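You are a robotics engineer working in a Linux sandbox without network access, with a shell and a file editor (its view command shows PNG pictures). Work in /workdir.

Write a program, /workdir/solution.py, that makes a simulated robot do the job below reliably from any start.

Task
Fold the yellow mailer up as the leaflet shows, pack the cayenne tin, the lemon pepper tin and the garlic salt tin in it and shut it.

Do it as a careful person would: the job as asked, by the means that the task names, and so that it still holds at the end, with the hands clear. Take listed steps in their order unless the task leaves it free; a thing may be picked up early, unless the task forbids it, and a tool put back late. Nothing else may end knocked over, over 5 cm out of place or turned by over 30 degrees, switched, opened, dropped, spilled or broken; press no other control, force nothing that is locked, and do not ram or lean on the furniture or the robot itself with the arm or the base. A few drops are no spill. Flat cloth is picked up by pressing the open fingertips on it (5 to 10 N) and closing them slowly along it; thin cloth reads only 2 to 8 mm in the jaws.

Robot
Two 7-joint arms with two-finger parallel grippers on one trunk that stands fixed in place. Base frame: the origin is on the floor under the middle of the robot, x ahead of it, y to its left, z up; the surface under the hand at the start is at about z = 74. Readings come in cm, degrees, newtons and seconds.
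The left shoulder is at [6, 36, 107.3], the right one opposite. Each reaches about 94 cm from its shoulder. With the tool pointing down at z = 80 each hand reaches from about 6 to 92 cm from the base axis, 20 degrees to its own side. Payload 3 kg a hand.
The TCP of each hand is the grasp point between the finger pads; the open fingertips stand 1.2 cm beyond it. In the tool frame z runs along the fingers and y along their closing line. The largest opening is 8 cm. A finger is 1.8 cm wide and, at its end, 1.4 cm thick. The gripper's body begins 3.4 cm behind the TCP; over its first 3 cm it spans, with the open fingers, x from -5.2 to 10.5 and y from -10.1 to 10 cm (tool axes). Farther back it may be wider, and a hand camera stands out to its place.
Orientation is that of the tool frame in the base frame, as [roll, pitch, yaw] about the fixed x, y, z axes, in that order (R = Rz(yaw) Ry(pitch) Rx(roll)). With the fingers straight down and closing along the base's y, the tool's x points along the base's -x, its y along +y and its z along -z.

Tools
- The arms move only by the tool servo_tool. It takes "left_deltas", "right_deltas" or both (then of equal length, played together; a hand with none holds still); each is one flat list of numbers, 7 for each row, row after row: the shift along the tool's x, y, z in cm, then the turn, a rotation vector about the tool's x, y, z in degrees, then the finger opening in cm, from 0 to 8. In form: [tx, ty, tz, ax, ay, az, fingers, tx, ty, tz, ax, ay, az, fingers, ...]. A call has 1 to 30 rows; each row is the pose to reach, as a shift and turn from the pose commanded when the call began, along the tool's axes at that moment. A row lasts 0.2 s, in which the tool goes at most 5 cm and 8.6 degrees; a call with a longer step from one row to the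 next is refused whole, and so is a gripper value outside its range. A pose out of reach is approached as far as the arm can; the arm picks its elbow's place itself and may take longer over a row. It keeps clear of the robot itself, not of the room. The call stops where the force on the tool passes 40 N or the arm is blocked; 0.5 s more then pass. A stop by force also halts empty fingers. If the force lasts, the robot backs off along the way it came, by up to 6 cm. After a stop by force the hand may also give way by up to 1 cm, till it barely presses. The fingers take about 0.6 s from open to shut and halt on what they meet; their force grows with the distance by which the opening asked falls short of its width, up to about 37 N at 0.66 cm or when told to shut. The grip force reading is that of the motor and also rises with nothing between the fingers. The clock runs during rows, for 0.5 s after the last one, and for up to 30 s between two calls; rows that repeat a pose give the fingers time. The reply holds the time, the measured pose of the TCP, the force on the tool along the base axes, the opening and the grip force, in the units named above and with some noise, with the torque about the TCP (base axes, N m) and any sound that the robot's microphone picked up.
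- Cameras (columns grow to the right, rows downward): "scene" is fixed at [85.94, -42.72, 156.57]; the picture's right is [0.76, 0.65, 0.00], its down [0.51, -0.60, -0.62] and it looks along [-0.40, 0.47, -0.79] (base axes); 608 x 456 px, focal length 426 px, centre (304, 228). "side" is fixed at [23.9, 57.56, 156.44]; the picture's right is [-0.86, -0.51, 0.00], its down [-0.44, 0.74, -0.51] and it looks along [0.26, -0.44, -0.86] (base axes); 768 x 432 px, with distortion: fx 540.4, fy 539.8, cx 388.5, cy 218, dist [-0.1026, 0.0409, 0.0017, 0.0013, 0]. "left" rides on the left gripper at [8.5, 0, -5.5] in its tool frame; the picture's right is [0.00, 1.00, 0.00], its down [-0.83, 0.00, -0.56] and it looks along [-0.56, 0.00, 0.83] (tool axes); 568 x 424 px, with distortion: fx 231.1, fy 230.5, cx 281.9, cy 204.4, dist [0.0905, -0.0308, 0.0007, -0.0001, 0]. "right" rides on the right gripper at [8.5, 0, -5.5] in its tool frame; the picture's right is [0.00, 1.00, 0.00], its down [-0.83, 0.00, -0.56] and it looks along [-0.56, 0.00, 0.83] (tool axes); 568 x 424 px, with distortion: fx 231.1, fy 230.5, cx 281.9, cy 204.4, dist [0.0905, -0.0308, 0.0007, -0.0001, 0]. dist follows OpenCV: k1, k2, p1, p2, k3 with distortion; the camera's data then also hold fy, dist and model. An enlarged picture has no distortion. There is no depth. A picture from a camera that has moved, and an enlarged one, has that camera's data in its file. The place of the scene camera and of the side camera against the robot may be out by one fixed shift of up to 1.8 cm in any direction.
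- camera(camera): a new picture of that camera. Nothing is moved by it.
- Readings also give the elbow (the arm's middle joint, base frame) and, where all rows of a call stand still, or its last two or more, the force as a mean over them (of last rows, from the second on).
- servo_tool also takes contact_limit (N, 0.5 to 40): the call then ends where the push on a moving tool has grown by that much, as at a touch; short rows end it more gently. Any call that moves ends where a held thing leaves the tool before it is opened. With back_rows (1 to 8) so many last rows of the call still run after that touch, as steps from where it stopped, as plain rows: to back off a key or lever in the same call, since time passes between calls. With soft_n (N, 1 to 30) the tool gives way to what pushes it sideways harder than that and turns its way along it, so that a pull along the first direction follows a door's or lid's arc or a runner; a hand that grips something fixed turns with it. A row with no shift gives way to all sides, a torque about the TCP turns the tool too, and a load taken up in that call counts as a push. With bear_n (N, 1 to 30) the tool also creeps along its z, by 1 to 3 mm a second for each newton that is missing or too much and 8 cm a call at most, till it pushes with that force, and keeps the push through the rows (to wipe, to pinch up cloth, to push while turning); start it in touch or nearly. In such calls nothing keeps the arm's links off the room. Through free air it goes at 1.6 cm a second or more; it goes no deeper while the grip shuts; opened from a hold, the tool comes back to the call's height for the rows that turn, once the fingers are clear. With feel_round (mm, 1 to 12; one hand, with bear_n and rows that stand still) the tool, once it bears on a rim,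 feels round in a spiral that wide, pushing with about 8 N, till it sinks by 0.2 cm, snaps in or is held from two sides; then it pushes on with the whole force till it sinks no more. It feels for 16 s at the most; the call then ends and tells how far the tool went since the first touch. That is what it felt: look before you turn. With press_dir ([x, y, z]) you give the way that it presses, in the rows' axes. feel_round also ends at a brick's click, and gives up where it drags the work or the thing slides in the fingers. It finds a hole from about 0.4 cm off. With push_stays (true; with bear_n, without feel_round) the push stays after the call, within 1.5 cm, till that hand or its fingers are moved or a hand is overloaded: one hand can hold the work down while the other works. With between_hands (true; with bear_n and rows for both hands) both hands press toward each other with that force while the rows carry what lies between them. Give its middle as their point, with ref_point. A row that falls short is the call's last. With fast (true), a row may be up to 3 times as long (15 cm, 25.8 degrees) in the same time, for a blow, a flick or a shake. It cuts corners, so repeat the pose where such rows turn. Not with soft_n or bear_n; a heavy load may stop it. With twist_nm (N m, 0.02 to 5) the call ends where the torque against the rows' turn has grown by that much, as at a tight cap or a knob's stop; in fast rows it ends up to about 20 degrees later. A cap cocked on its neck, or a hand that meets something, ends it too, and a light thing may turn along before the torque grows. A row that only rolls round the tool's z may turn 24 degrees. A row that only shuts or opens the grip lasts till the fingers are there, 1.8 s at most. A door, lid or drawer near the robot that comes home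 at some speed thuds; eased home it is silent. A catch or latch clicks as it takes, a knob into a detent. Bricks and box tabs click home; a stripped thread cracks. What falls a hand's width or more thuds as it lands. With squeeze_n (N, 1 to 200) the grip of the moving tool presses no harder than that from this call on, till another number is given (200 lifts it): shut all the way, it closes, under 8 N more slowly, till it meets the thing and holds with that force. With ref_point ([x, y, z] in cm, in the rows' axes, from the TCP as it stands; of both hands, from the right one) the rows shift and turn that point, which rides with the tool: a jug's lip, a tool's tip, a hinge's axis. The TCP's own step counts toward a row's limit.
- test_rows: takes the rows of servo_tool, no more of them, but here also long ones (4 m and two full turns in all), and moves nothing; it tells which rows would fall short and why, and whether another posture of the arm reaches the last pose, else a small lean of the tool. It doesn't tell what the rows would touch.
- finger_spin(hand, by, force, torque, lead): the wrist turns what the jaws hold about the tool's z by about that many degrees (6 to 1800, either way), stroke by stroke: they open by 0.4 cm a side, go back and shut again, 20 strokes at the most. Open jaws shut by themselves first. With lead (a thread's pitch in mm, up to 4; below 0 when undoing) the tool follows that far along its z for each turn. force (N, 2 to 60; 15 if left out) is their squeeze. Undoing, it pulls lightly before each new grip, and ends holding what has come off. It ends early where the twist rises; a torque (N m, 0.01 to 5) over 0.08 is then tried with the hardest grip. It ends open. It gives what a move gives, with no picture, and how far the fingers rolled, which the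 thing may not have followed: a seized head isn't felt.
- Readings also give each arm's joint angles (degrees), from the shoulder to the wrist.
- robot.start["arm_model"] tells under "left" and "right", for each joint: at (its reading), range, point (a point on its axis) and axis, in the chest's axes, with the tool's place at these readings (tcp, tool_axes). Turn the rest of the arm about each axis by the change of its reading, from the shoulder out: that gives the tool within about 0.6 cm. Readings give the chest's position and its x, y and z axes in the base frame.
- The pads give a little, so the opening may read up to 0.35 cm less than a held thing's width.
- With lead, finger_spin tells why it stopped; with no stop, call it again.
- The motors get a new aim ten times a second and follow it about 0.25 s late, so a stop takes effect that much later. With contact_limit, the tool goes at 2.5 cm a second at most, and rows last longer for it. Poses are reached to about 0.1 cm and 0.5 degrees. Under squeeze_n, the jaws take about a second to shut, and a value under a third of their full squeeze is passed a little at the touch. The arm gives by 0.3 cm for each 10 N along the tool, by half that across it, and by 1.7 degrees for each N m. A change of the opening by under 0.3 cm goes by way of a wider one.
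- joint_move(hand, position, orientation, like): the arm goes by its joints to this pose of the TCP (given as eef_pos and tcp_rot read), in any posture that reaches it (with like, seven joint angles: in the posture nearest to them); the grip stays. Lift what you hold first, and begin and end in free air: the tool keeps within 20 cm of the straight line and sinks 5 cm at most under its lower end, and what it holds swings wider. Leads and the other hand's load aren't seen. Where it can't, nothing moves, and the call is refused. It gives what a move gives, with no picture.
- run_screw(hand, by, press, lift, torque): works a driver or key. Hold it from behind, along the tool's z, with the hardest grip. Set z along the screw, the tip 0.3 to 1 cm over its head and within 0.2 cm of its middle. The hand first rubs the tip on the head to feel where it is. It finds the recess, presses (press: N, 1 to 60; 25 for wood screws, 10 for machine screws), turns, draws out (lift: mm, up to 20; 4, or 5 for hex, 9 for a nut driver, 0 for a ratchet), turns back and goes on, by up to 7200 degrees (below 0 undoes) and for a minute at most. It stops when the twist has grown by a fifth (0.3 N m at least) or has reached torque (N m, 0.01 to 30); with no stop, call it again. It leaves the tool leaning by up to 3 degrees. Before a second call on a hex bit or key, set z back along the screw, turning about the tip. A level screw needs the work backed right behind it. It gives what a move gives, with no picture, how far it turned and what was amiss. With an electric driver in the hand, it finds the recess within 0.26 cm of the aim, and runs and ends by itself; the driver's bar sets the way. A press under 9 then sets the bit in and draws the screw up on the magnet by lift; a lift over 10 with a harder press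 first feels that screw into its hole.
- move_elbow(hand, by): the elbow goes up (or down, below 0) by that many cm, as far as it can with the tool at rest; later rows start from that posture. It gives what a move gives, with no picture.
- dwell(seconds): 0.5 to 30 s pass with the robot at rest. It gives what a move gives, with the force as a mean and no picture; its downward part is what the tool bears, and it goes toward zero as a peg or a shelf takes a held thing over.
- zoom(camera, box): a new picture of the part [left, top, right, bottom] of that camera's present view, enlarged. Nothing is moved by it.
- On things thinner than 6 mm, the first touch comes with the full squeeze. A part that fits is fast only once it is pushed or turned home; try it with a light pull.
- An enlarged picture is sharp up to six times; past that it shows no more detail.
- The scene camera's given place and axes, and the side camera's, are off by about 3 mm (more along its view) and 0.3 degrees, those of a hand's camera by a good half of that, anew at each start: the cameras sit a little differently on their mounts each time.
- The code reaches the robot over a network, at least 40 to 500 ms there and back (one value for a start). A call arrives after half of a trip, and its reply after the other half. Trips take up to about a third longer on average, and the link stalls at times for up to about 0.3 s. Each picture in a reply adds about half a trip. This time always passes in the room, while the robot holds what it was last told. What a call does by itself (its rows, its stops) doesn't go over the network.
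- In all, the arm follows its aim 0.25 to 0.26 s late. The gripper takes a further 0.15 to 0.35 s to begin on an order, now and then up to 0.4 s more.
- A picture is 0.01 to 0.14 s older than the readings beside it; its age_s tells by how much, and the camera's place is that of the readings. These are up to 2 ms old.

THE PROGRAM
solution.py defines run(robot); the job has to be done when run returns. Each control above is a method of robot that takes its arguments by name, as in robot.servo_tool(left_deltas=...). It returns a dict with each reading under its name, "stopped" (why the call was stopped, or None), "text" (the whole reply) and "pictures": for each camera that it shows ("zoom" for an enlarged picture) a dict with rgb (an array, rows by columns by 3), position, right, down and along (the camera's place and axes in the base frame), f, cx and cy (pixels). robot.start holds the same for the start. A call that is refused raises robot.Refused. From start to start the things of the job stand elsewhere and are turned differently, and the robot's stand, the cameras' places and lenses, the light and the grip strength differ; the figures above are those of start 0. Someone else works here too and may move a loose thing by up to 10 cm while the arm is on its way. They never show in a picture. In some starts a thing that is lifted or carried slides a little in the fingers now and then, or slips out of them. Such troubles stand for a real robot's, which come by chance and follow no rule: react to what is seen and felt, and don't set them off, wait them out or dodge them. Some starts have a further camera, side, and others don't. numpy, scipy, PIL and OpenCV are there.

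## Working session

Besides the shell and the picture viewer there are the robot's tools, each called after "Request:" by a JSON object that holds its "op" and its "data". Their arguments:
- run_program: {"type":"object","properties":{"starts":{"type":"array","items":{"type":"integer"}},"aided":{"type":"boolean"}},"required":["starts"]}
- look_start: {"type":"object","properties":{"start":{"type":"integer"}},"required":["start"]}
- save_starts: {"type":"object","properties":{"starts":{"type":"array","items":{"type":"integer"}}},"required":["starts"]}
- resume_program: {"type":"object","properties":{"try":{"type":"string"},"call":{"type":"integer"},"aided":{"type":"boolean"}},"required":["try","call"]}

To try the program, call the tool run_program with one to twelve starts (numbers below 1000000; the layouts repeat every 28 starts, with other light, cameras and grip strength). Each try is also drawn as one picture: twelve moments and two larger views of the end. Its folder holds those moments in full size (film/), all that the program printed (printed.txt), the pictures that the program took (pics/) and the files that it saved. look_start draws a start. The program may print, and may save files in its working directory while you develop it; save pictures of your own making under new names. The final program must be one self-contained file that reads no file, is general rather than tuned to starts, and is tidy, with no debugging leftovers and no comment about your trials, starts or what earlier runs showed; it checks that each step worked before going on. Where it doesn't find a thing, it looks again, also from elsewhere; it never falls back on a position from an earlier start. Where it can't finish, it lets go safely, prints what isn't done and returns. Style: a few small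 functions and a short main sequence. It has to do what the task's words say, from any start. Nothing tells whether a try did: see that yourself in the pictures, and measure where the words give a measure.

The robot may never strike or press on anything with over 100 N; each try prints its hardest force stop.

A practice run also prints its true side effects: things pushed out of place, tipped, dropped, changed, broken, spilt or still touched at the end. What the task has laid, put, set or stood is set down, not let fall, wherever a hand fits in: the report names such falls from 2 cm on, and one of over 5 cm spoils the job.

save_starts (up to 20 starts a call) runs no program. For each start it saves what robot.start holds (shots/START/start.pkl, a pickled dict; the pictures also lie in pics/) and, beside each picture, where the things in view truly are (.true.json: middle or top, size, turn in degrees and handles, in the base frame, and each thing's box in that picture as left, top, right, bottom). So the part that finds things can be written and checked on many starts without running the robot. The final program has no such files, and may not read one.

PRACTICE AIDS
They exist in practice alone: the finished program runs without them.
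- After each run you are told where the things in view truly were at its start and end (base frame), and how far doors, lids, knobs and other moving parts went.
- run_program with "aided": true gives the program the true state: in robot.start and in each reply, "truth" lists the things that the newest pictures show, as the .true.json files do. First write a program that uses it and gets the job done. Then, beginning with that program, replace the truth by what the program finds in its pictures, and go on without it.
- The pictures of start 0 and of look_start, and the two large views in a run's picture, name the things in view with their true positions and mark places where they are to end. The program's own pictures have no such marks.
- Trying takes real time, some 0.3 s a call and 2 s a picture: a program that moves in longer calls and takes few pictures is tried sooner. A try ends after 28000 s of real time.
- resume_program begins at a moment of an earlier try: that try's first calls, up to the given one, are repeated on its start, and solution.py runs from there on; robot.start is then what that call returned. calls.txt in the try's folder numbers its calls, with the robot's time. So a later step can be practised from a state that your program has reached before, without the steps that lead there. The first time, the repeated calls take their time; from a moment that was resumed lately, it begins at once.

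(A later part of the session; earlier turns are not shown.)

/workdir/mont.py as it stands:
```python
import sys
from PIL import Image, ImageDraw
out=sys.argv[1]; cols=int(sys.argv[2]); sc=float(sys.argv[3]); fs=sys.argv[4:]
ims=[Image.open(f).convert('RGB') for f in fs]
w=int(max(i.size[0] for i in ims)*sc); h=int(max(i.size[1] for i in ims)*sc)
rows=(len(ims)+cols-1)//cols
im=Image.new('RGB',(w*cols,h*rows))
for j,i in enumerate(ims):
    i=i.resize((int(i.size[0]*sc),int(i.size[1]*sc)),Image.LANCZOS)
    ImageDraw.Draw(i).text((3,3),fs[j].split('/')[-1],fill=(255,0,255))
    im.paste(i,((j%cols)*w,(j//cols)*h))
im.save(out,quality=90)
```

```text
truly, parts that move: yellow mailer back wall turns from 90 (shut) to 0 (open) degrees: -0 at the start, -0 to 144.8 on the way, 91.3 at the end; yellow mailer lid turns from 90 (shut) to 0 (open) degrees: -0 at the start, -57 to 91.3 on the way, 91.3 at the end; yellow mailer left back ear turns from 90 (shut) to 0 (open) degrees: 0 at the start, -23.2 to 144 on the way, 89.5 at the end; yellow mailer left lid wing turns from 90 (shut) to 0 (open) degrees: 0 at the start, -1.5 to 167 on the way, 92 at the end; yellow mailer left outer wall turns from 90 (shut) to 0 (open) degrees: -0 at the start, -0 to 90.4 on the way, 89.5 at the end; yellow mailer right back ear turns from 90 (shut) to 0 (open) degrees: 0 at the start, -23.2 to 142.5 on the way, 89.4 at the end; yellow mailer right lid wing turns from 90 (shut) to 0 (open) degrees: 0 at the start, 0 to 172 on the way, 92.9 at the end; yellow mailer front wall turns from 90 (shut) to 0 (open) degrees: 0 at the start, 0 to 97 on the way, 84.6 at the end
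The mailer is folded, packed and shut.

start 155: the program ran to its end; ended at 600 s after 319 calls; force stops 0; side effects: none; picture: runs/108_start155/film.png
truly, at the start (base frame, cm): yellow mailer middle [59.5, 17.7, 74.1], turned -27.0 degrees; cayenne tin middle [49.4, -32.9, 75.6], turned 12.0 degrees; yellow mailer inside top [59.7, 18.0, 74.3], turned -27.0 degrees; lemon pepper tin middle [48.0, -24.5, 75.6], turned 7.0 degrees; garlic salt tin middle [46.6, -16.1, 75.6], turned 13.0 degrees; small teal board middle [48.0, -24.5, 74.4], turned 9.0 degrees; yellow mailer back wall middle [63.1, 24.9, 74.1], turned to -0.0 degrees (shut 90.0, open 0.0); yellow mailer lid middle [66.7, 32.0, 74.1], turned to -0.0 degrees (shut 90.0, open 0.0); yellow mailer left back ear middle [52.6, 30.0, 74.1], turned to 0.0 degrees (shut 90.0, open 0.0); yellow mailer right back ear middle [73.5, 19.5, 74.1], turned to 0.0 degrees (shut 90.0, open 0.0); yellow mailer left outer wall middle [48.0, 23.4, 74.1], turned to -0.0 degrees (shut 90.0, open 0.0); yellow mailer front wall middle [55.9, 10.4, 74.1], turned to 0.0 degrees (shut 90.0, open 0.0); yellow mailer right outer wall middle [70.9, 11.9, 74.1], turned to -0.0 degrees (shut 90.0, open 0.0); yellow mailer left lid wing middle [57.0, 36.9, 74.1], turned to 0.0 degrees (shut 90.0, open 0.0); yellow mailer right lid wing middle [76.4, 27.2, 74.1], turned to 0.0 degrees (shut 90.0, open 0.0); yellow mailer left wall top middle [45.1, 24.9, 74.1], turned to -0.0 degrees (shut 90.0, open 0.0)
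truly, at the end (base frame, cm): yellow mailer middle [49.9, 21.3, 74.1], turned -90.0 degrees; yellow mailer inside top [50.3, 21.3, 74.3], turned -90.0 degrees; lemon pepper tin middle [50.4, 26.8, 75.1], turned -1.0 degrees; garlic salt tin middle [50.5, 21.2, 75.1], turned -1.0 degrees; yellow mailer right wall top middle [49.8, 11.8, 80.0], turned to 92.3 degrees (shut 90.0, open 0.0); yellow mailer left wall top middle [49.9, 30.9, 80.1], turned to 87.5 degrees (shut 90.0, open 0.0); yellow mailer right front ear middle [46.6, 11.8, 77.2], turned to 89.5 degrees (shut 90.0, open 0.0); yellow mailer right outer wall middle [49.8, 11.5, 77.1], turned to 89.5 degrees (shut 90.0, open 0.0); yellow mailer left front ear middle [46.7, 30.9, 77.2], turned to 89.4 degrees (shut 90.0, open 0.0); yellow mailer right lid wing middle [49.9, 12.7, 77.7], turned to 91.6 degrees (shut 90.0, open 0.0); yellow mailer right inner wall middle [49.8, 12.2, 77.2], turned to 87.0 degrees (shut 90.0, open 0.0); yellow mailer left outer wall middle [49.9, 31.2, 77.1], turned to 89.5 degrees (shut 90.0, open 0.0); yellow mailer right back ear middle [52.6, 11.8, 76.9], turned to 89.4 degrees (shut 90.0, open 0.0); yellow mailer left inner wall middle [49.9, 30.5, 77.2], turned to 91.8 degrees (shut 90.0, open 0.0); yellow mailer left lid wing middle [50.0, 29.9, 77.7], turned to 92.8 degrees (shut 90.0, open 0.0); yellow mailer left back ear middle [52.7, 30.8, 76.9], turned to 89.4 degrees (shut 90.0, open 0.0)
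truly, parts that move: yellow mailer back wall turns from 90 (shut) to 0 (open) degrees: -0 at the start, -0 to 144.7 on the way, 91.3 at the end; yellow mailer lid turns from 90 (shut) to 0 (open) degrees: -0 at the start, -56.5 to 90.7 on the way, 90.6 at the end; yellow mailer left back ear turns from 90 (shut) to 0 (open) degrees: 0 at the start, -23 to 143.4 on the way, 89.4 at the end; yellow mailer right back ear turns from 90 (shut) to 0 (open) degrees: 0 at the start, -23 to 144.3 on the way, 89.4 at the end; yellow mailer left outer wall turns from 90 (shut) to 0 (open) degrees: -0 at the start, -0.2 to 90.4 on the way, 89.5 at the end; yellow mailer front wall turns from 90 (shut) to 0 (open) degrees: 0 at the start, 0 to 96.3 on the way, 84.3 at the end; yellow mailer right outer wall turns from 90 (shut) to 0 (open) degrees: -0 at the start, -0 to 90.5 on the way, 89.5 at the end; yellow mailer left lid wing turns from 90 (shut) to 0 (open) degrees: 0 at the start, -0.7 to 172 on the way, 92.8 at the end
The mailer is folded, packed and shut.

start 156: the program ran to its end; ended at 687 s after 329 calls; force stops 0; side effects: none; picture: runs/108_start156/film.png
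truly, at the start (base frame, cm): yellow mailer middle [57.3, 19.4, 74.1], turned -66.0 degrees; cayenne tin middle [54.0, -9.8, 75.6], turned -175.0 degrees; yellow mailer inside top [57.6, 19.6, 74.3], turned -66.0 degrees; lemon pepper tin middle [54.2, -18.3, 75.6], turned 180.0 degrees; garlic salt tin middle [54.4, -26.8, 75.6], turned -174.0 degrees; yellow mailer back wall middle [64.7, 22.7, 74.1], turned to -0.0 degrees (shut 90.0, open 0.0); yellow mailer left outer wall middle [52.1, 31.1, 74.1], turned to -0.0 degrees (shut 90.0, open 0.0); yellow mailer left back ear middle [59.8, 33.4, 74.1], turned to 0.0 degrees (shut 90.0, open 0.0); yellow mailer front wall middle [49.9, 16.2, 74.1], turned to 0.0 degrees (shut 90.0, open 0.0); small teal board middle [54.2, -18.3, 74.4], turned -178.0 degrees; yellow mailer left wall top middle [50.7, 34.1, 74.1], turned to -0.0 degrees (shut 90.0, open 0.0); yellow mailer lid middle [71.9, 26.0, 74.1], turned to -0.0 degrees (shut 90.0, open 0.0); yellow mailer left front ear middle [45.2, 26.9, 74.1], turned to -0.0 degrees (shut 90.0, open 0.0); yellow mailer right back ear middle [69.3, 11.9, 74.1], turned to 0.0 degrees (shut 90.0, open 0.0); yellow mailer left lid wing middle [67.5, 35.9, 74.1], turned to 0.0 degrees (shut 90.0, open 0.0); yellow mailer right outer wall middle [62.5, 7.7, 74.1], turned to -0.0 degrees (shut 90.0, open 0.0)
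truly, at the end (base frame, cm): yellow mailer middle [51.8, 21.0, 74.1], turned -89.0 degrees; cayenne tin middle [52.4, 15.6, 75.1], turned -179.0 degrees; yellow mailer inside top [52.2, 21.0, 74.3], turned -89.0 degrees; lemon pepper tin middle [52.1, 26.2, 75.1], turned -179.0 degrees; garlic salt tin middle [52.4, 20.8, 75.1], turned -180.0 degrees; yellow mailer right wall top middle [52.0, 11.5, 80.0], turned to 91.6 degrees (shut 90.0, open 0.0); yellow mailer left wall top middle [51.5, 30.5, 80.1], turned to 83.1 degrees (shut 90.0, open 0.0); yellow mailer right front ear middle [48.8, 11.4, 77.2], turned to 89.5 degrees (shut 90.0, open 0.0); yellow mailer left front ear middle [48.3, 30.5, 77.2], turned to 89.4 degrees (shut 90.0, open 0.0); yellow mailer right outer wall middle [52.0, 11.2, 77.1], turned to 89.5 degrees (shut 90.0, open 0.0); yellow mailer right lid wing middle [52.1, 12.4, 77.7], turned to 92.6 degrees (shut 90.0, open 0.0); yellow mailer right inner wall middle [52.0, 11.9, 77.2], turned to 87.7 degrees (shut 90.0, open 0.0); yellow mailer left outer wall middle [51.5, 30.9, 77.1], turned to 89.6 degrees (shut 90.0, open 0.0); yellow mailer left inner wall middle [51.5, 30.2, 77.3], turned to 96.1 degrees (shut 90.0, open 0.0); yellow mailer left lid wing middle [51.6, 29.6, 77.7], turned to 93.0 degrees (shut 90.0, open 0.0); yellow mailer right back ear middle [54.8, 11.6, 76.9], turned to 89.4 degrees (shut 90.0, open 0.0)
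truly, parts that move: yellow mailer back wall turns from 90 (shut) to 0 (open) degrees: -0 at the start, -0 to 144 on the way, 91.3 at the end; yellow mailer left outer wall turns from 90 (shut) to 0 (open) degrees: -0 at the start, -0.3 to 90.5 on the way, 89.6 at the end; yellow mailer left back ear turns from 90 (shut) to 0 (open) degrees: 0 at the start, -21.2 to 144 on the way, 89.5 at the end; yellow mailer front wall turns from 90 (shut) to 0 (open) degrees: 0 at the start, 0 to 96.7 on the way, 84.1 at the end; yellow mailer left wall top turns from 90 (shut) to 0 (open) degrees: -0 at the start, -0 to 89.4 on the way, 83.1 at the end; yellow mailer lid turns from 90 (shut) to 0 (open) degrees: -0 at the start, -56.4 to 91.1 on the way, 91 at the end; yellow mailer left front ear turns from 90 (shut) to 0 (open) degrees: -0 at the start, -0 to 167.6 on the way, 89.4 at the end; yellow mailer right back ear turns from 90 (shut) to 0 (open) degrees: 0 at the start, -21.2 to 140.3 on the way, 89.4 at the end
The mailer is folded, packed and shut.

start 157: the program ran to its end; ended at 740 s after 340 calls; force stops 1, the hardest at 40 N; side effects: none; picture: runs/108_start157/film.png
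truly, at the start (base frame, cm): yellow mailer middle [60.5, 14.9, 74.1], turned 81.0 degrees; cayenne tin middle [81.9, -23.7, 75.6], turned 83.0 degrees; yellow mailer inside top [60.2, 15.0, 74.3], turned 81.0 degrees; lemon pepper tin middle [73.5, -22.3, 75.6], turned 78.0 degrees; garlic salt tin middle [65.1, -20.9, 75.6], turned 84.0 degrees; yellow mailer back wall middle [52.5, 16.2, 74.1], turned to -0.0 degrees (shut 90.0, open 0.0); yellow mailer lid middle [44.7, 17.5, 74.1], turned to -0.0 degrees (shut 90.0, open 0.0); yellow mailer left back ear middle [50.8, 4.6, 74.1], turned to 0.0 degrees (shut 90.0, open 0.0); yellow mailer left lid wing middle [42.9, 6.8, 74.1], turned to 0.0 degrees (shut 90.0, open 0.0); yellow mailer left outer wall middle [58.4, 2.3, 74.1], turned to -0.0 degrees (shut 90.0, open 0.0); yellow mailer tuck flap middle [37.2, 18.8, 74.1], turned to -0.0 degrees (shut 90.0, open 0.0); yellow mailer right back ear middle [54.6, 27.8, 74.1], turned to 0.0 degrees (shut 90.0, open 0.0); yellow mailer right lid wing middle [46.5, 28.3, 74.1], turned to 0.0 degrees (shut 90.0, open 0.0); yellow mailer left wall top middle [57.9, -1.0, 74.1], turned to -0.0 degrees (shut 90.0, open 0.0); yellow mailer front wall middle [68.5, 13.6, 74.1], turned to 0.0 degrees (shut 90.0, open 0.0); yellow mailer right outer wall middle [62.6, 27.5, 74.1], turned to -0.0 degrees (shut 90.0, open 0.0)
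truly, at the end (base frame, cm): yellow mailer middle [50.1, 21.2, 74.1], turned -89.0 degrees; cayenne tin middle [50.6, 15.7, 75.1], turned 0.0 degrees; yellow mailer inside top [50.5, 21.2, 74.3], turned -89.0 degrees; lemon pepper tin middle [50.8, 26.3, 75.1], turned 0.0 degrees; garlic salt tin middle [50.5, 20.9, 75.1], turned 1.0 degrees; yellow mailer right wall top middle [50.2, 11.6, 80.1], turned to 89.0 degrees (shut 90.0, open 0.0); yellow mailer left wall top middle [49.9, 30.7, 80.1], turned to 85.3 degrees (shut 90.0, open 0.0); yellow mailer right front ear middle [47.0, 11.6, 77.2], turned to 89.4 degrees (shut 90.0, open 0.0); yellow mailer right outer wall middle [50.2, 11.3, 77.1], turned to 89.5 degrees (shut 90.0, open 0.0); yellow mailer left front ear middle [46.7, 30.6, 77.2], turned to 89.4 degrees (shut 90.0, open 0.0); yellow mailer right lid wing middle [50.3, 12.6, 77.7], turned to 92.6 degrees (shut 90.0, open 0.0); yellow mailer right inner wall middle [50.2, 12.0, 77.2], turned to 90.3 degrees (shut 90.0, open 0.0); yellow mailer left outer wall middle [49.9, 31.0, 77.1], turned to 89.5 degrees (shut 90.0, open 0.0); yellow mailer left inner wall middle [49.9, 30.3, 77.2], turned to 94.0 degrees (shut 90.0, open 0.0); yellow mailer right back ear middle [53.1, 11.7, 76.9], turned to 89.4 degrees (shut 90.0, open 0.0); yellow mailer left lid wing middle [50.1, 29.8, 77.7], turned to 92.7 degrees (shut 90.0, open 0.0)
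truly, parts that move: yellow mailer back wall turns from 90 (shut) to 0 (open) degrees: -0 at the start, -0.1 to 144.3 on the way, 91.3 at the end; yellow mailer lid turns from 90 (shut) to 0 (open) degrees: -0 at the start, -56.2 to 91.4 on the way, 91.3 at the end; yellow mailer left back ear turns from 90 (shut) to 0 (open) degrees: 0 at the start, -22.1 to 144.5 on the way, 89.5 at the end; yellow mailer left lid wing turns from 90 (shut) to 0 (open) degrees: 0 at the start, 0 to 168.5 on the way, 92.7 at the end; yellow mailer left outer wall turns from 90 (shut) to 0 (open) degrees: -0 at the start, -0 to 90.2 on the way, 89.5 at the end; yellow mailer tuck flap turns from 90 (shut) to 0 (open) degrees: -0 at the start, -1 to 113.9 on the way, 88.1 at the end; yellow mailer right back ear turns from 90 (shut) to 0 (open) degrees: 0 at the start, -22.1 to 143.2 on the way, 89.4 at the end; yellow mailer right lid wing turns from 90 (shut) to 0 (open) degrees: 0 at the start, 0 to 170.4 on the way, 92.6 at the end
The mailer is folded, packed and shut.

start 158: the program ran to its end; ended at 635 s after 327 calls; force stops 0; side effects: none; picture: runs/108_start158/film.png
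truly, at the start (base frame, cm): yellow mailer middle [54.1, 3.0, 74.2], turned -62.0 degrees; cayenne tin middle [51.1, -36.7, 75.7], turned -3.0 degrees; yellow mailer inside top [54.4, 3.2, 74.3], turned -62.0 degrees; lemon pepper tin middle [52.0, -28.3, 75.7], turned -8.0 degrees; garlic salt tin middle [52.9, -19.8, 75.7], turned -2.0 degrees; yellow mailer left lid wing middle [63.2, 20.1, 74.2], turned to -0.0 degrees (shut 90.0, open 0.0); yellow mailer left back ear middle [55.6, 17.1, 74.2], turned to -0.0 degrees (shut 90.0, open 0.0); yellow mailer back wall middle [61.2, 6.8, 74.2], turned to -0.0 degrees (shut 90.0, open 0.0); yellow mailer lid middle [68.2, 10.5, 74.2], turned to 0.0 degrees (shut 90.0, open 0.0); small teal board middle [52.0, -28.3, 74.4], turned -6.0 degrees; yellow mailer left outer wall middle [48.1, 14.3, 74.2], turned to -0.0 degrees (shut 90.0, open 0.0); yellow mailer tuck flap middle [74.9, 14.1, 74.2], turned to 0.0 degrees (shut 90.0, open 0.0); yellow mailer left wall top middle [46.5, 17.2, 74.2], turned to -0.0 degrees (shut 90.0, open 0.0); yellow mailer left inner wall middle [45.0, 20.0, 74.2], turned to -0.0 degrees (shut 90.0, open 0.0); yellow mailer right lid wing middle [73.3, 1.0, 74.2], turned to -0.0 degrees (shut 90.0, open 0.0); yellow mailer right back ear middle [66.6, -3.6, 74.2], turned to -0.0 degrees (shut 90.0, open 0.0)
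truly, at the end (base frame, cm): yellow mailer middle [50.0, 22.1, 74.1], turned -90.0 degrees; cayenne tin middle [50.6, 16.6, 75.1], turned 0.0 degrees; yellow mailer inside top [50.4, 22.1, 74.3], turned -90.0 degrees; lemon pepper tin middle [50.6, 27.4, 75.1], turned 0.0 degrees; garlic salt tin middle [50.6, 22.1, 75.1], turned 0.0 degrees; yellow mailer right wall top middle [50.1, 12.6, 80.0], turned to 94.2 degrees (shut 90.0, open 0.0); yellow mailer left wall top middle [50.0, 31.6, 80.1], turned to 86.3 degrees (shut 90.0, open 0.0); yellow mailer right front ear middle [46.9, 12.6, 77.1], turned to 89.4 degrees (shut 90.0, open 0.0); yellow mailer right outer wall middle [50.1, 12.2, 77.1], turned to 89.6 degrees (shut 90.0, open 0.0); yellow mailer right lid wing middle [50.1, 13.4, 77.8], turned to 91.9 degrees (shut 90.0, open 0.0); yellow mailer left front ear middle [46.9, 31.6, 77.1], turned to 89.4 degrees (shut 90.0, open 0.0); yellow mailer right inner wall middle [50.1, 12.9, 77.1], turned to 85.1 degrees (shut 90.0, open 0.0); yellow mailer left outer wall middle [50.0, 31.9, 77.1], turned to 89.5 degrees (shut 90.0, open 0.0); yellow mailer right back ear middle [52.9, 12.6, 76.9], turned to 89.5 degrees (shut 90.0, open 0.0); yellow mailer left inner wall middle [50.0, 31.2, 77.2], turned to 93.0 degrees (shut 90.0, open 0.0); yellow mailer left lid wing middle [50.1, 30.7, 77.8], turned to 93.3 degrees (shut 90.0, open 0.0)
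truly, parts that move: yellow mailer left lid wing turns from 90 (shut) to 0 (open) degrees: -0 at the start, -1.5 to 172 on the way, 93.3 at the end; yellow mailer left back ear turns from 90 (shut) to 0 (open) degrees: -0 at the start, -20.6 to 144.7 on the way, 89.5 at the end; yellow mailer back wall turns from 90 (shut) to 0 (open) degrees: -0 at the start, -0 to 143.8 on the way, 91.3 at the end; yellow mailer lid turns from 90 (shut) to 0 (open) degrees: 0 at the start, -56.5 to 90.5 on the way, 90.4 at the end; yellow mailer left outer wall turns from 90 (shut) to 0 (open) degrees: -0 at the start, -0.2 to 90.3 on the way, 89.5 at the end; yellow mailer tuck flap turns from 90 (shut) to 0 (open) degrees: 0 at the start, -0.4 to 112.3 on the way, 88.9 at the end; yellow mailer left wall top turns from 90 (shut) to 0 (open) degrees: -0 at the start, -0.1 to 89 on the way, 86.3 at the end; yellow mailer left inner wall turns from 90 (shut) to 0 (open) degrees: -0 at the start, -0 to 111.7 on the way, 93 at the end
The mailer is folded, packed and shut.

start 159: the program ran to its end; ended at 110 s after 61 calls; force stops 2, the hardest at 40 N; side effects: none; picture: runs/108_start159/film.png
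truly, at the start (base frame, cm): yellow mailer middle [36.8, 10.3, 74.1], turned -103.0 degrees; cayenne tin middle [70.5, -13.0, 75.6], turned 100.0 degrees; yellow mailer inside top [37.2, 10.2, 74.3], turned -103.0 degrees; lemon pepper tin middle [62.1, -14.0, 75.6], turned 95.0 degrees; garlic salt tin middle [53.6, -15.0, 75.6], turned 101.0 degrees; yellow mailer left back ear middle [47.2, 20.0, 74.1], turned to 0.0 degrees (shut 90.0, open 0.0); yellow mailer left lid wing middle [54.9, 17.3, 74.1], turned to 0.0 degrees (shut 90.0, open 0.0); yellow mailer left outer wall middle [39.7, 22.8, 74.1], turned to -0.0 degrees (shut 90.0, open 0.0); yellow mailer left wall top middle [40.4, 26.0, 74.1], turned to -0.0 degrees (shut 90.0, open 0.0); yellow mailer back wall middle [44.8, 8.5, 74.1], turned to -0.0 degrees (shut 90.0, open 0.0); yellow mailer left inner wall middle [41.1, 29.1, 74.1], turned to -0.0 degrees (shut 90.0, open 0.0); small teal board middle [62.1, -14.0, 74.4], turned 97.0 degrees; yellow mailer lid middle [52.5, 6.7, 74.1], turned to -0.0 degrees (shut 90.0, open 0.0); yellow mailer left front ear middle [31.7, 23.5, 74.1], turned to -0.0 degrees (shut 90.0, open 0.0); yellow mailer tuck flap middle [59.9, 5.1, 74.1], turned to -0.0 degrees (shut 90.0, open 0.0); yellow mailer right lid wing middle [50.1, -3.9, 74.1], turned to 0.0 degrees (shut 90.0, open 0.0)
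truly, at the end (base frame, cm): yellow mailer middle [38.3, 20.4, 74.1], turned -21.0 degrees; cayenne tin middle [70.5, -13.0, 75.6], turned 100.0 degrees; yellow mailer inside top [38.4, 20.8, 74.3], turned -21.0 degrees; lemon pepper tin middle [62.1, -14.0, 75.6], turned 95.0 degrees; garlic salt tin middle [53.6, -15.0, 75.6], turned 101.0 degrees; yellow mailer tuck flap middle [43.4, 34.0, 89.9], turned to 0.4 degrees (shut 90.0, open 0.0); yellow mailer lid middle [41.9, 29.9, 83.7], turned to -14.2 degrees (shut 90.0, open 0.0); yellow mailer left lid wing middle [31.7, 33.8, 83.7], turned to 0.0 degrees (shut 90.0, open 0.0); yellow mailer right lid wing middle [52.0, 26.1, 83.7], turned to 0.0 degrees (shut 90.0, open 0.0); yellow mailer back wall middle [40.5, 26.2, 76.9], turned to 68.8 degrees (shut 90.0, open 0.0); yellow mailer left back ear middle [29.5, 30.4, 76.8], turned to -1.1 degrees (shut 90.0, open 0.0); yellow mailer right back ear middle [51.5, 22.1, 76.8], turned to -1.1 degrees (shut 90.0, open 0.0); yellow mailer front wall middle [35.5, 12.9, 74.2], turned to 1.1 degrees (shut 90.0, open 0.0); yellow mailer left outer wall middle [26.3, 24.9, 74.2], turned to 0.2 degrees (shut 90.0, open 0.0); yellow mailer left front ear middle [24.5, 17.1, 74.2], turned to 0.2 degrees (shut 90.0, open 0.0); yellow mailer right outer wall middle [50.3, 15.9, 74.2], turned to 0.3 degrees (shut 90.0, open 0.0)
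truly, parts that move: yellow mailer left back ear turns from 90 (shut) to 0 (open) degrees: 0 at the start, -1.1 to 0.2 on the way, -1.1 at the end; yellow mailer left lid wing turns from 90 (shut) to 0 (open) degrees: 0 at the start, 0 to 1 on the way, 0 at the end; yellow mailer left outer wall turns from 90 (shut) to 0 (open) degrees: -0 at the start, -0 to 0.2 on the way, 0.2 at the end; yellow mailer left wall top turns from 90 (shut) to 0 (open) degrees: -0 at the start, -0.2 to -0 on the way, -0.2 at the end; yellow mailer back wall turns from 90 (shut) to 0 (open) degrees: -0 at the start, -0 to 133.7 on the way, 68.8 at the end; yellow mailer left inner wall turns from 90 (shut) to 0 (open) degrees: -0 at the start, -0 to -0 on the way, -0 at the end; yellow mailer lid turns from 90 (shut) to 0 (open) degrees: -0 at the start, -34.7 to 28.3 on the way, -14.2 at the end; yellow mailer left front ear turns from 90 (shut) to 0 (open) degrees: -0 at the start, -0 to 0.2 on the way, 0.2 at the end
Stopped: a move was stopped: stopped in row 18 (left hand): the force on the tool passed its limit at 40 N (the readings are from after the stop); the commanded pose is now the measured one. Not done: fold the mailer, pack the cayenne tin, pack the lemon pepper tin, pack the garlic salt tin, shut the lid.

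start 160: the program ran to its end; ended at 654 s after 348 calls; force stops 1, the hardest at 40 N; side effects: none; picture: runs/108_start160/film.png
truly, at the start (base frame, cm): yellow mailer middle [50.7, 22.7, 74.1], turned -105.0 degrees; cayenne tin middle [54.2, -14.0, 75.6], turned -122.0 degrees; yellow mailer inside top [51.1, 22.6, 74.3], turned -105.0 degrees; lemon pepper tin middle [61.1, -18.9, 75.6], turned -127.0 degrees; garlic salt tin middle [68.0, -23.8, 75.6], turned -121.0 degrees; yellow mailer back wall middle [58.5, 20.5, 74.1], turned to -0.0 degrees (shut 90.0, open 0.0); yellow mailer lid middle [66.2, 18.4, 74.1], turned to -0.0 degrees (shut 90.0, open 0.0); yellow mailer left lid wing middle [69.1, 28.9, 74.1], turned to 0.0 degrees (shut 90.0, open 0.0); yellow mailer left back ear middle [61.5, 31.9, 74.1], turned to 0.0 degrees (shut 90.0, open 0.0); yellow mailer tuck flap middle [73.5, 16.4, 74.1], turned to -0.0 degrees (shut 90.0, open 0.0); small teal board middle [61.1, -18.9, 74.4], turned -125.0 degrees; yellow mailer right lid wing middle [63.3, 8.0, 74.1], turned to 0.0 degrees (shut 90.0, open 0.0); yellow mailer right back ear middle [55.3, 9.2, 74.1], turned to 0.0 degrees (shut 90.0, open 0.0); yellow mailer left outer wall middle [54.1, 35.0, 74.1], turned to -0.0 degrees (shut 90.0, open 0.0); yellow mailer left wall top middle [55.0, 38.2, 74.1], turned to -0.0 degrees (shut 90.0, open 0.0); yellow mailer right outer wall middle [47.3, 10.3, 74.1], turned to -0.0 degrees (shut 90.0, open 0.0)
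truly, at the end (base frame, cm): yellow mailer middle [50.0, 22.1, 74.1], turned -90.0 degrees; cayenne tin middle [50.6, 16.7, 75.1], turned 179.0 degrees; lemon pepper tin middle [50.5, 27.5, 75.1], turned 179.0 degrees; garlic salt tin middle [50.5, 22.1, 75.1], turned 180.0 degrees; yellow mailer right wall top middle [50.0, 12.6, 80.0], turned to 94.3 degrees (shut 90.0, open 0.0); yellow mailer left wall top middle [50.0, 31.6, 80.1], turned to 85.8 degrees (shut 90.0, open 0.0); yellow mailer right front ear middle [46.9, 12.6, 77.1], turned to 89.4 degrees (shut 90.0, open 0.0); yellow mailer right outer wall middle [50.0, 12.2, 77.1], turned to 89.5 degrees (shut 90.0, open 0.0); yellow mailer right lid wing middle [50.1, 13.4, 77.7], turned to 90.1 degrees (shut 90.0, open 0.0); yellow mailer left front ear middle [46.9, 31.6, 77.1], turned to 89.4 degrees (shut 90.0, open 0.0); yellow mailer right inner wall middle [50.0, 12.9, 77.1], turned to 85.0 degrees (shut 90.0, open 0.0); yellow mailer left outer wall middle [50.0, 31.9, 77.1], turned to 89.5 degrees (shut 90.0, open 0.0); yellow mailer left inner wall middle [50.0, 31.2, 77.2], turned to 93.5 degrees (shut 90.0, open 0.0); yellow mailer left lid wing middle [50.1, 30.7, 77.7], turned to 92.1 degrees (shut 90.0, open 0.0); yellow mailer left back ear middle [52.8, 31.6, 76.9], turned to 89.5 degrees (shut 90.0, open 0.0); yellow mailer lid middle [50.0, 22.1, 79.9], turned to 90.8 degrees (shut 90.0, open 0.0)
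truly, parts that move: yellow mailer back wall turns from 90 (shut) to 0 (open) degrees: -0 at the start, -0.1 to 142.8 on the way, 91.3 at the end; yellow mailer lid turns from 90 (shut) to 0 (open) degrees: -0 at the start, -56.4 to 90.9 on the way, 90.8 at the end; yellow mailer left lid wing turns from 90 (shut) to 0 (open) degrees: 0 at the start, 0 to 172 on the way, 92.1 at the end; yellow mailer left back ear turns from 90 (shut) to 0 (open) degrees: 0 at the start, -17.9 to 144.4 on the way, 89.5 at the end; yellow mailer tuck flap turns from 90 (shut) to 0 (open) degrees: -0 at the start, -0.5 to 115.7 on the way, 88.6 at the end; yellow mailer right lid wing turns from 90 (shut) to 0 (open) degrees: 0 at the start, 0 to 171.6 on the way, 90.1 at the end; yellow mailer right back ear turns from 90 (shut) to 0 (open) degrees: 0 at the start, -17.9 to 142.3 on the way, 89.5 at the end; yellow mailer left outer wall turns from 90 (shut) to 0 (open) degrees: -0 at the start, -0.5 to 90 on the way, 89.5 at the end
The mailer is folded, packed and shut.

start 161: the program ran to its end; ended at 604 s after 322 calls; force stops 0; side effects: none; picture: runs/108_start161/film.png
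truly, at the start (base frame, cm): yellow mailer middle [48.4, 20.4, 74.1], turned -77.0 degrees; cayenne tin middle [63.5, -25.3, 75.6], turned 61.0 degrees; yellow mailer inside top [48.8, 20.5, 74.3], turned -77.0 degrees; lemon pepper tin middle [56.3, -20.8, 75.6], turned 56.0 degrees; garlic salt tin middle [49.2, -16.2, 75.6], turned 62.0 degrees; yellow mailer back wall middle [56.3, 22.3, 74.1], turned to -0.0 degrees (shut 90.0, open 0.0); small teal board middle [56.3, -20.8, 74.4], turned 58.0 degrees; yellow mailer lid middle [64.0, 24.1, 74.1], turned to -0.0 degrees (shut 90.0, open 0.0); yellow mailer right back ear middle [58.9, 10.8, 74.1], turned to 0.0 degrees (shut 90.0, open 0.0); yellow mailer left back ear middle [53.4, 33.7, 74.1], turned to 0.0 degrees (shut 90.0, open 0.0); yellow mailer right lid wing middle [66.5, 13.5, 74.1], turned to 0.0 degrees (shut 90.0, open 0.0); yellow mailer left lid wing middle [61.5, 34.7, 74.1], turned to 0.0 degrees (shut 90.0, open 0.0); yellow mailer right outer wall middle [51.4, 7.9, 74.1], turned to -0.0 degrees (shut 90.0, open 0.0); yellow mailer tuck flap middle [71.4, 25.8, 74.1], turned to -0.0 degrees (shut 90.0, open 0.0); yellow mailer left outer wall middle [45.5, 32.8, 74.1], turned to -0.0 degrees (shut 90.0, open 0.0); yellow mailer front wall middle [40.5, 18.5, 74.1], turned to 0.0 degrees (shut 90.0, open 0.0)
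truly, at the end (base frame, cm): yellow mailer middle [50.0, 21.2, 74.1], turned -88.0 degrees; cayenne tin middle [50.7, 15.8, 75.1], turned 2.0 degrees; lemon pepper tin middle [50.5, 26.4, 75.1], turned 1.0 degrees; garlic salt tin middle [50.6, 21.1, 75.1], turned 1.0 degrees; yellow mailer right wall top middle [50.3, 11.7, 80.0], turned to 91.1 degrees (shut 90.0, open 0.0); yellow mailer left wall top middle [49.7, 30.7, 80.1], turned to 83.7 degrees (shut 90.0, open 0.0); yellow mailer right front ear middle [47.1, 11.6, 77.2], turned to 89.4 degrees (shut 90.0, open 0.0); yellow mailer right outer wall middle [50.4, 11.3, 77.1], turned to 89.5 degrees (shut 90.0, open 0.0); yellow mailer left front ear middle [46.5, 30.6, 77.2], turned to 89.4 degrees (shut 90.0, open 0.0); yellow mailer right lid wing middle [50.4, 12.6, 77.7], turned to 92.3 degrees (shut 90.0, open 0.0); yellow mailer right inner wall middle [50.3, 12.1, 77.2], turned to 88.2 degrees (shut 90.0, open 0.0); yellow mailer left outer wall middle [49.7, 31.0, 77.1], turned to 89.6 degrees (shut 90.0, open 0.0); yellow mailer right back ear middle [53.2, 11.8, 76.9], turned to 89.4 degrees (shut 90.0, open 0.0); yellow mailer left inner wall middle [49.7, 30.3, 77.3], turned to 95.6 degrees (shut 90.0, open 0.0); yellow mailer left lid wing middle [49.8, 29.8, 77.7], turned to 92.1 degrees (shut 90.0, open 0.0); yellow mailer left back ear middle [52.5, 30.8, 76.9], turned to 89.5 degrees (shut 90.0, open 0.0)
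truly, parts that move: yellow mailer back wall turns from 90 (shut) to 0 (open) degrees: -0 at the start, -0 to 144.3 on the way, 91.3 at the end; yellow mailer lid turns from 90 (shut) to 0 (open) degrees: -0 at the start, -56.8 to 91.4 on the way, 91.3 at the end; yellow mailer right back ear turns from 90 (shut) to 0 (open) degrees: 0 at the start, -22.1 to 141.8 on the way, 89.4 at the end; yellow mailer left back ear turns from 90 (shut) to 0 (open) degrees: 0 at the start, -22.1 to 143.8 on the way, 89.5 at the end; yellow mailer right lid wing turns from 90 (shut) to 0 (open) degrees: 0 at the start, 0 to 172 on the way, 92.3 at the end; yellow mailer left lid wing turns from 90 (shut) to 0 (open) degrees: 0 at the start, 0 to 171 on the way, 92.1 at the end; yellow mailer right outer wall turns from 90 (shut) to 0 (open) degrees: -0 at the start, -0 to 90.4 on the way, 89.5 at the end; yellow mailer tuck flap turns from 90 (shut) to 0 (open) degrees: -0 at the start, -0.4 to 116.3 on the way, 88.2 at the end
The mailer is folded, packed and shut.

start 169: the program ran to its end; ended at 672 s after 331 calls; force stops 0; side effects: none; picture: runs/108_start169/film.png
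truly, at the start (base frame, cm): yellow mailer middle [50.5, 23.8, 74.1], turned -121.0 degrees; cayenne tin middle [75.1, -13.7, 75.6], turned 105.0 degrees; yellow mailer inside top [50.8, 23.6, 74.3], turned -121.0 degrees; lemon pepper tin middle [66.8, -15.5, 75.6], turned 100.0 degrees; garlic salt tin middle [58.5, -17.3, 75.6], turned 106.0 degrees; yellow mailer front wall middle [43.6, 27.9, 74.1], turned to 0.0 degrees (shut 90.0, open 0.0); small teal board middle [66.8, -15.5, 74.4], turned 102.0 degrees; yellow mailer right front ear middle [37.6, 17.8, 74.1], turned to -0.0 degrees (shut 90.0, open 0.0); yellow mailer left front ear middle [49.7, 37.9, 74.1], turned to -0.0 degrees (shut 90.0, open 0.0); yellow mailer right outer wall middle [43.9, 12.8, 74.1], turned to -0.0 degrees (shut 90.0, open 0.0); yellow mailer left outer wall middle [57.1, 34.8, 74.1], turned to -0.0 degrees (shut 90.0, open 0.0); yellow mailer back wall middle [57.5, 19.6, 74.1], turned to -0.0 degrees (shut 90.0, open 0.0); yellow mailer right wall top middle [42.3, 10.0, 74.1], turned to -0.0 degrees (shut 90.0, open 0.0); yellow mailer left wall top middle [58.8, 37.6, 74.1], turned to -0.0 degrees (shut 90.0, open 0.0); yellow mailer right back ear middle [51.3, 9.6, 74.1], turned to 0.0 degrees (shut 90.0, open 0.0); yellow mailer left back ear middle [63.4, 29.8, 74.1], turned to 0.0 degrees (shut 90.0, open 0.0)
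truly, at the end (base frame, cm): yellow mailer middle [49.8, 22.1, 74.1], turned -90.0 degrees; cayenne tin middle [50.1, 16.8, 75.1], turned 0.0 degrees; yellow mailer inside top [50.2, 22.1, 74.3], turned -90.0 degrees; lemon pepper tin middle [50.2, 27.5, 75.1], turned -1.0 degrees; garlic salt tin middle [50.1, 22.2, 75.1], turned 0.0 degrees; yellow mailer right wall top middle [49.8, 12.6, 80.0], turned to 94.2 degrees (shut 90.0, open 0.0); yellow mailer left wall top middle [49.8, 31.7, 80.1], turned to 86.7 degrees (shut 90.0, open 0.0); yellow mailer right front ear middle [46.6, 12.6, 77.1], turned to 89.4 degrees (shut 90.0, open 0.0); yellow mailer right outer wall middle [49.8, 12.3, 77.1], turned to 89.6 degrees (shut 90.0, open 0.0); yellow mailer right lid wing middle [49.9, 13.5, 77.7], turned to 93.1 degrees (shut 90.0, open 0.0); yellow mailer right inner wall middle [49.8, 13.0, 77.1], turned to 85.1 degrees (shut 90.0, open 0.0); yellow mailer left front ear middle [46.7, 31.7, 77.1], turned to 89.4 degrees (shut 90.0, open 0.0); yellow mailer right back ear middle [52.6, 12.6, 76.9], turned to 89.5 degrees (shut 90.0, open 0.0); yellow mailer left outer wall middle [49.8, 32.0, 77.1], turned to 89.5 degrees (shut 90.0, open 0.0); yellow mailer left inner wall middle [49.8, 31.3, 77.2], turned to 92.5 degrees (shut 90.0, open 0.0); yellow mailer left lid wing middle [49.9, 30.8, 77.7], turned to 92.0 degrees (shut 90.0, open 0.0)
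truly, parts that move: yellow mailer front wall turns from 90 (shut) to 0 (open) degrees: 0 at the start, 0 to 95.2 on the way, 84.8 at the end; yellow mailer right front ear turns from 90 (shut) to 0 (open) degrees: -0 at the start, -0 to 170.3 on the way, 89.4 at the end; yellow mailer left front ear turns from 90 (shut) to 0 (open) degrees: -0 at the start, -0 to 167.4 on the way, 89.4 at the end; yellow mailer right outer wall turns from 90 (shut) to 0 (open) degrees: -0 at the start, -0 to 90.5 on the way, 89.6 at the end; yellow mailer left outer wall turns from 90 (shut) to 0 (open) degrees: -0 at the start, -0 to 90.4 on the way, 89.5 at the end; yellow mailer back wall turns from 90 (shut) to 0 (open) degrees: -0 at the start, -0 to 143.9 on the way, 91.3 at the end; yellow mailer right wall top turns from 90 (shut) to 0 (open) degrees: -0 at the start, -0 to 94.2 on the way, 94.2 at the end; yellow mailer left wall top turns from 90 (shut) to 0 (open) degrees: -0 at the start, -0 to 91.7 on the way, 86.7 at the end
The mailer is folded, packed and shut.

start 177: the program ran to its end; ended at 697 s after 328 calls; force stops 0; side effects: none; picture: runs/108_start177/film.png
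truly, at the start (base frame, cm): yellow mailer middle [51.6, 18.2, 74.1], turned 68.0 degrees; cayenne tin middle [57.6, -26.4, 75.6], turned 40.0 degrees; yellow mailer inside top [51.3, 18.4, 74.3], turned 68.0 degrees; lemon pepper tin middle [52.4, -19.7, 75.6], turned 35.0 degrees; garlic salt tin middle [47.3, -12.9, 75.6], turned 41.0 degrees; small teal board middle [52.4, -19.7, 74.4], turned 37.0 degrees; yellow mailer back wall middle [44.1, 21.3, 74.1], turned to -0.0 degrees (shut 90.0, open 0.0); yellow mailer right outer wall middle [56.5, 30.1, 74.1], turned to -0.0 degrees (shut 90.0, open 0.0); yellow mailer right back ear middle [48.8, 32.1, 74.1], turned to 0.0 degrees (shut 90.0, open 0.0); yellow mailer front wall middle [59.1, 15.2, 74.1], turned to 0.0 degrees (shut 90.0, open 0.0); yellow mailer left inner wall middle [44.3, 0.4, 74.1], turned to -0.0 degrees (shut 90.0, open 0.0); yellow mailer right wall top middle [57.8, 33.1, 74.1], turned to -0.0 degrees (shut 90.0, open 0.0); yellow mailer right front ear middle [63.5, 26.1, 74.1], turned to -0.0 degrees (shut 90.0, open 0.0); yellow mailer lid middle [36.8, 24.3, 74.1], turned to -0.0 degrees (shut 90.0, open 0.0); yellow mailer leaflet middle [77.9, 22.6, 87.3], turned -93.0 degrees; yellow mailer left wall top middle [45.5, 3.3, 74.1], turned to -0.0 degrees (shut 90.0, open 0.0)
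truly, at the end (base frame, cm): yellow mailer middle [48.5, 21.1, 74.1], turned -90.0 degrees; cayenne tin middle [49.0, 15.8, 75.1], turned 0.0 degrees; yellow mailer inside top [48.9, 21.2, 74.3], turned -90.0 degrees; lemon pepper tin middle [48.9, 26.5, 75.1], turned 1.0 degrees; garlic salt tin middle [49.0, 21.3, 75.1], turned 0.0 degrees; yellow mailer right wall top middle [48.6, 11.6, 80.0], turned to 91.6 degrees (shut 90.0, open 0.0); yellow mailer left wall top middle [48.5, 30.7, 80.1], turned to 85.8 degrees (shut 90.0, open 0.0); yellow mailer right front ear middle [45.4, 11.6, 77.2], turned to 89.4 degrees (shut 90.0, open 0.0); yellow mailer right outer wall middle [48.6, 11.3, 77.1], turned to 89.5 degrees (shut 90.0, open 0.0); yellow mailer right lid wing middle [48.6, 12.5, 77.8], turned to 91.3 degrees (shut 90.0, open 0.0); yellow mailer left front ear middle [45.3, 30.6, 77.2], turned to 89.4 degrees (shut 90.0, open 0.0); yellow mailer right inner wall middle [48.6, 12.0, 77.2], turned to 87.7 degrees (shut 90.0, open 0.0); yellow mailer left outer wall middle [48.5, 31.0, 77.1], turned to 89.5 degrees (shut 90.0, open 0.0); yellow mailer right back ear middle [51.4, 11.7, 76.9], turned to 89.5 degrees (shut 90.0, open 0.0); yellow mailer left lid wing middle [48.6, 29.8, 77.8], turned to 91.1 degrees (shut 90.0, open 0.0); yellow mailer left inner wall middle [48.5, 30.3, 77.2], turned to 93.5 degrees (shut 90.0, open 0.0)
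truly, parts that move: yellow mailer back wall turns from 90 (shut) to 0 (open) degrees: -0 at the start, -0 to 144.2 on the way, 91.3 at the end; yellow mailer right outer wall turns from 90 (shut) to 0 (open) degrees: -0 at the start, -0 to 90.6 on the way, 89.5 at the end; yellow mailer right back ear turns from 90 (shut) to 0 (open) degrees: 0 at the start, -21.6 to 141.7 on the way, 89.5 at the end; yellow mailer front wall turns from 90 (shut) to 0 (open) degrees: 0 at the start, 0 to 96.1 on the way, 84.1 at the end; yellow mailer left inner wall turns from 90 (shut) to 0 (open) degrees: -0 at the start, -0 to 111.3 on the way, 93.5 at the end; yellow mailer right wall top turns from 90 (shut) to 0 (open) degrees: -0 at the start, -0 to 93.6 on the way, 91.6 at the end; yellow mailer right front ear turns from 90 (shut) to 0 (open) degrees: -0 at the start, -0 to 172 on the way, 89.4 at the end; yellow mailer lid turns from 90 (shut) to 0 (open) degrees: -0 at the start, -57 to 90.5 on the way, 90.4 at the end
The mailer is folded, packed and shut.
```

```bash
cd /workdir; tail -22 runs/108_start159/calls.txt | cut -c1-260; ls runs/108_start159 runs/108_start159/film; R=""; L=""; for s in 152 153 154 155 156 157 158 160 161 169 177; do R="$R $(ls runs/108_start$s/pics/*_right.png | tail -1)"; L="$L $(ls runs/108_start$s/pics/*_left.png | tail -1)"; done; python3 mont.py m_r.png 4 0.5 $R; python3 mont.py m_l.png 4 0.45 $L; ls -d runs/*_start{19,47,75,103,131} 2>/dev/null; grep -h "crease_back" runs/10[0-9]_start*/log.txt runs/9[0-9]_start*/log.txt 2>/dev/null | grep -v "t=" | cut -c1-200 | head -30
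```

```text
40 65.9 s servo_tool
41 66.9 s servo_tool
42 67.9 s servo_tool
43 68.9 s servo_tool
44 69.9 s servo_tool
45 70.9 s servo_tool
46 71.9 s servo_tool
47 72.9 s servo_tool
48 73.9 s servo_tool
49 74.9 s servo_tool
50 78.7 s servo_tool
51 81.3 s servo_tool
52 87.9 s servo_tool
53 90.1 s servo_tool
54 94.5 s servo_tool
55 96.7 s servo_tool
56 99.2 s servo_tool
57 100.3 s servo_tool
58 102.5 s servo_tool
59 105.1 s servo_tool
60 107.1 s servo_tool
61 110.3 s servo_tool
runs/108_start159:
calls.txt
film
film.png
pics
printed.txt
solution.py

runs/108_start159/film:
00_0s.png
01_15s.png
02_22s.png
03_34s.png
04_45s.png
05_50s.png
06_63s.png
07_68s.png
08_81s.png
09_95s.png
10_100s.png
11_110s.png
runs/089_start47
runs/093_start47
runs/096_start47
runs/097_start47
runs/098_start47
runs/101_start131
runs/102_start131
runs/104_start131
runs/105_start131
[56] crease_back:758 L[-0.1   8.97  4.07] g3.99 M[ 50.   20.4 -13.8] bw=84 l=-28 lbe=-8 rbe=-8 stopped in row 8 (right hand): the force on the tool passed its limit at 40 N (the readings are from afte
[69] crease_back:751 L[0.22 2.14 3.56] F[0.3 3.5 6.3] M[ 51.   18.  -15.4] bw=132 l=-35 stopped in row 18 (right hand): the force on the tool passed its limit at 40 N (the readings are from after the 
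[49] crease_back:751 L[0.15 2.25 3.63] F[0.7 4.7 6.5] M[ 49.4  20.5 -15.3] bw=131 l=-31 stopped in row 18 (right hand): the force on the tool passed its limit at 40 N (the readings are from after the 
[53] crease_back:759 L[0.03 2.83 3.43] F[-0.2  2.5  1.1] g3.95 M[ 39.7  20.9 -21.4] bw=114 l=-30 lbe=-10 rbe=-10 stopped in row 4 (right hand): the force on the tool passed its limit at 40 N (the read
```

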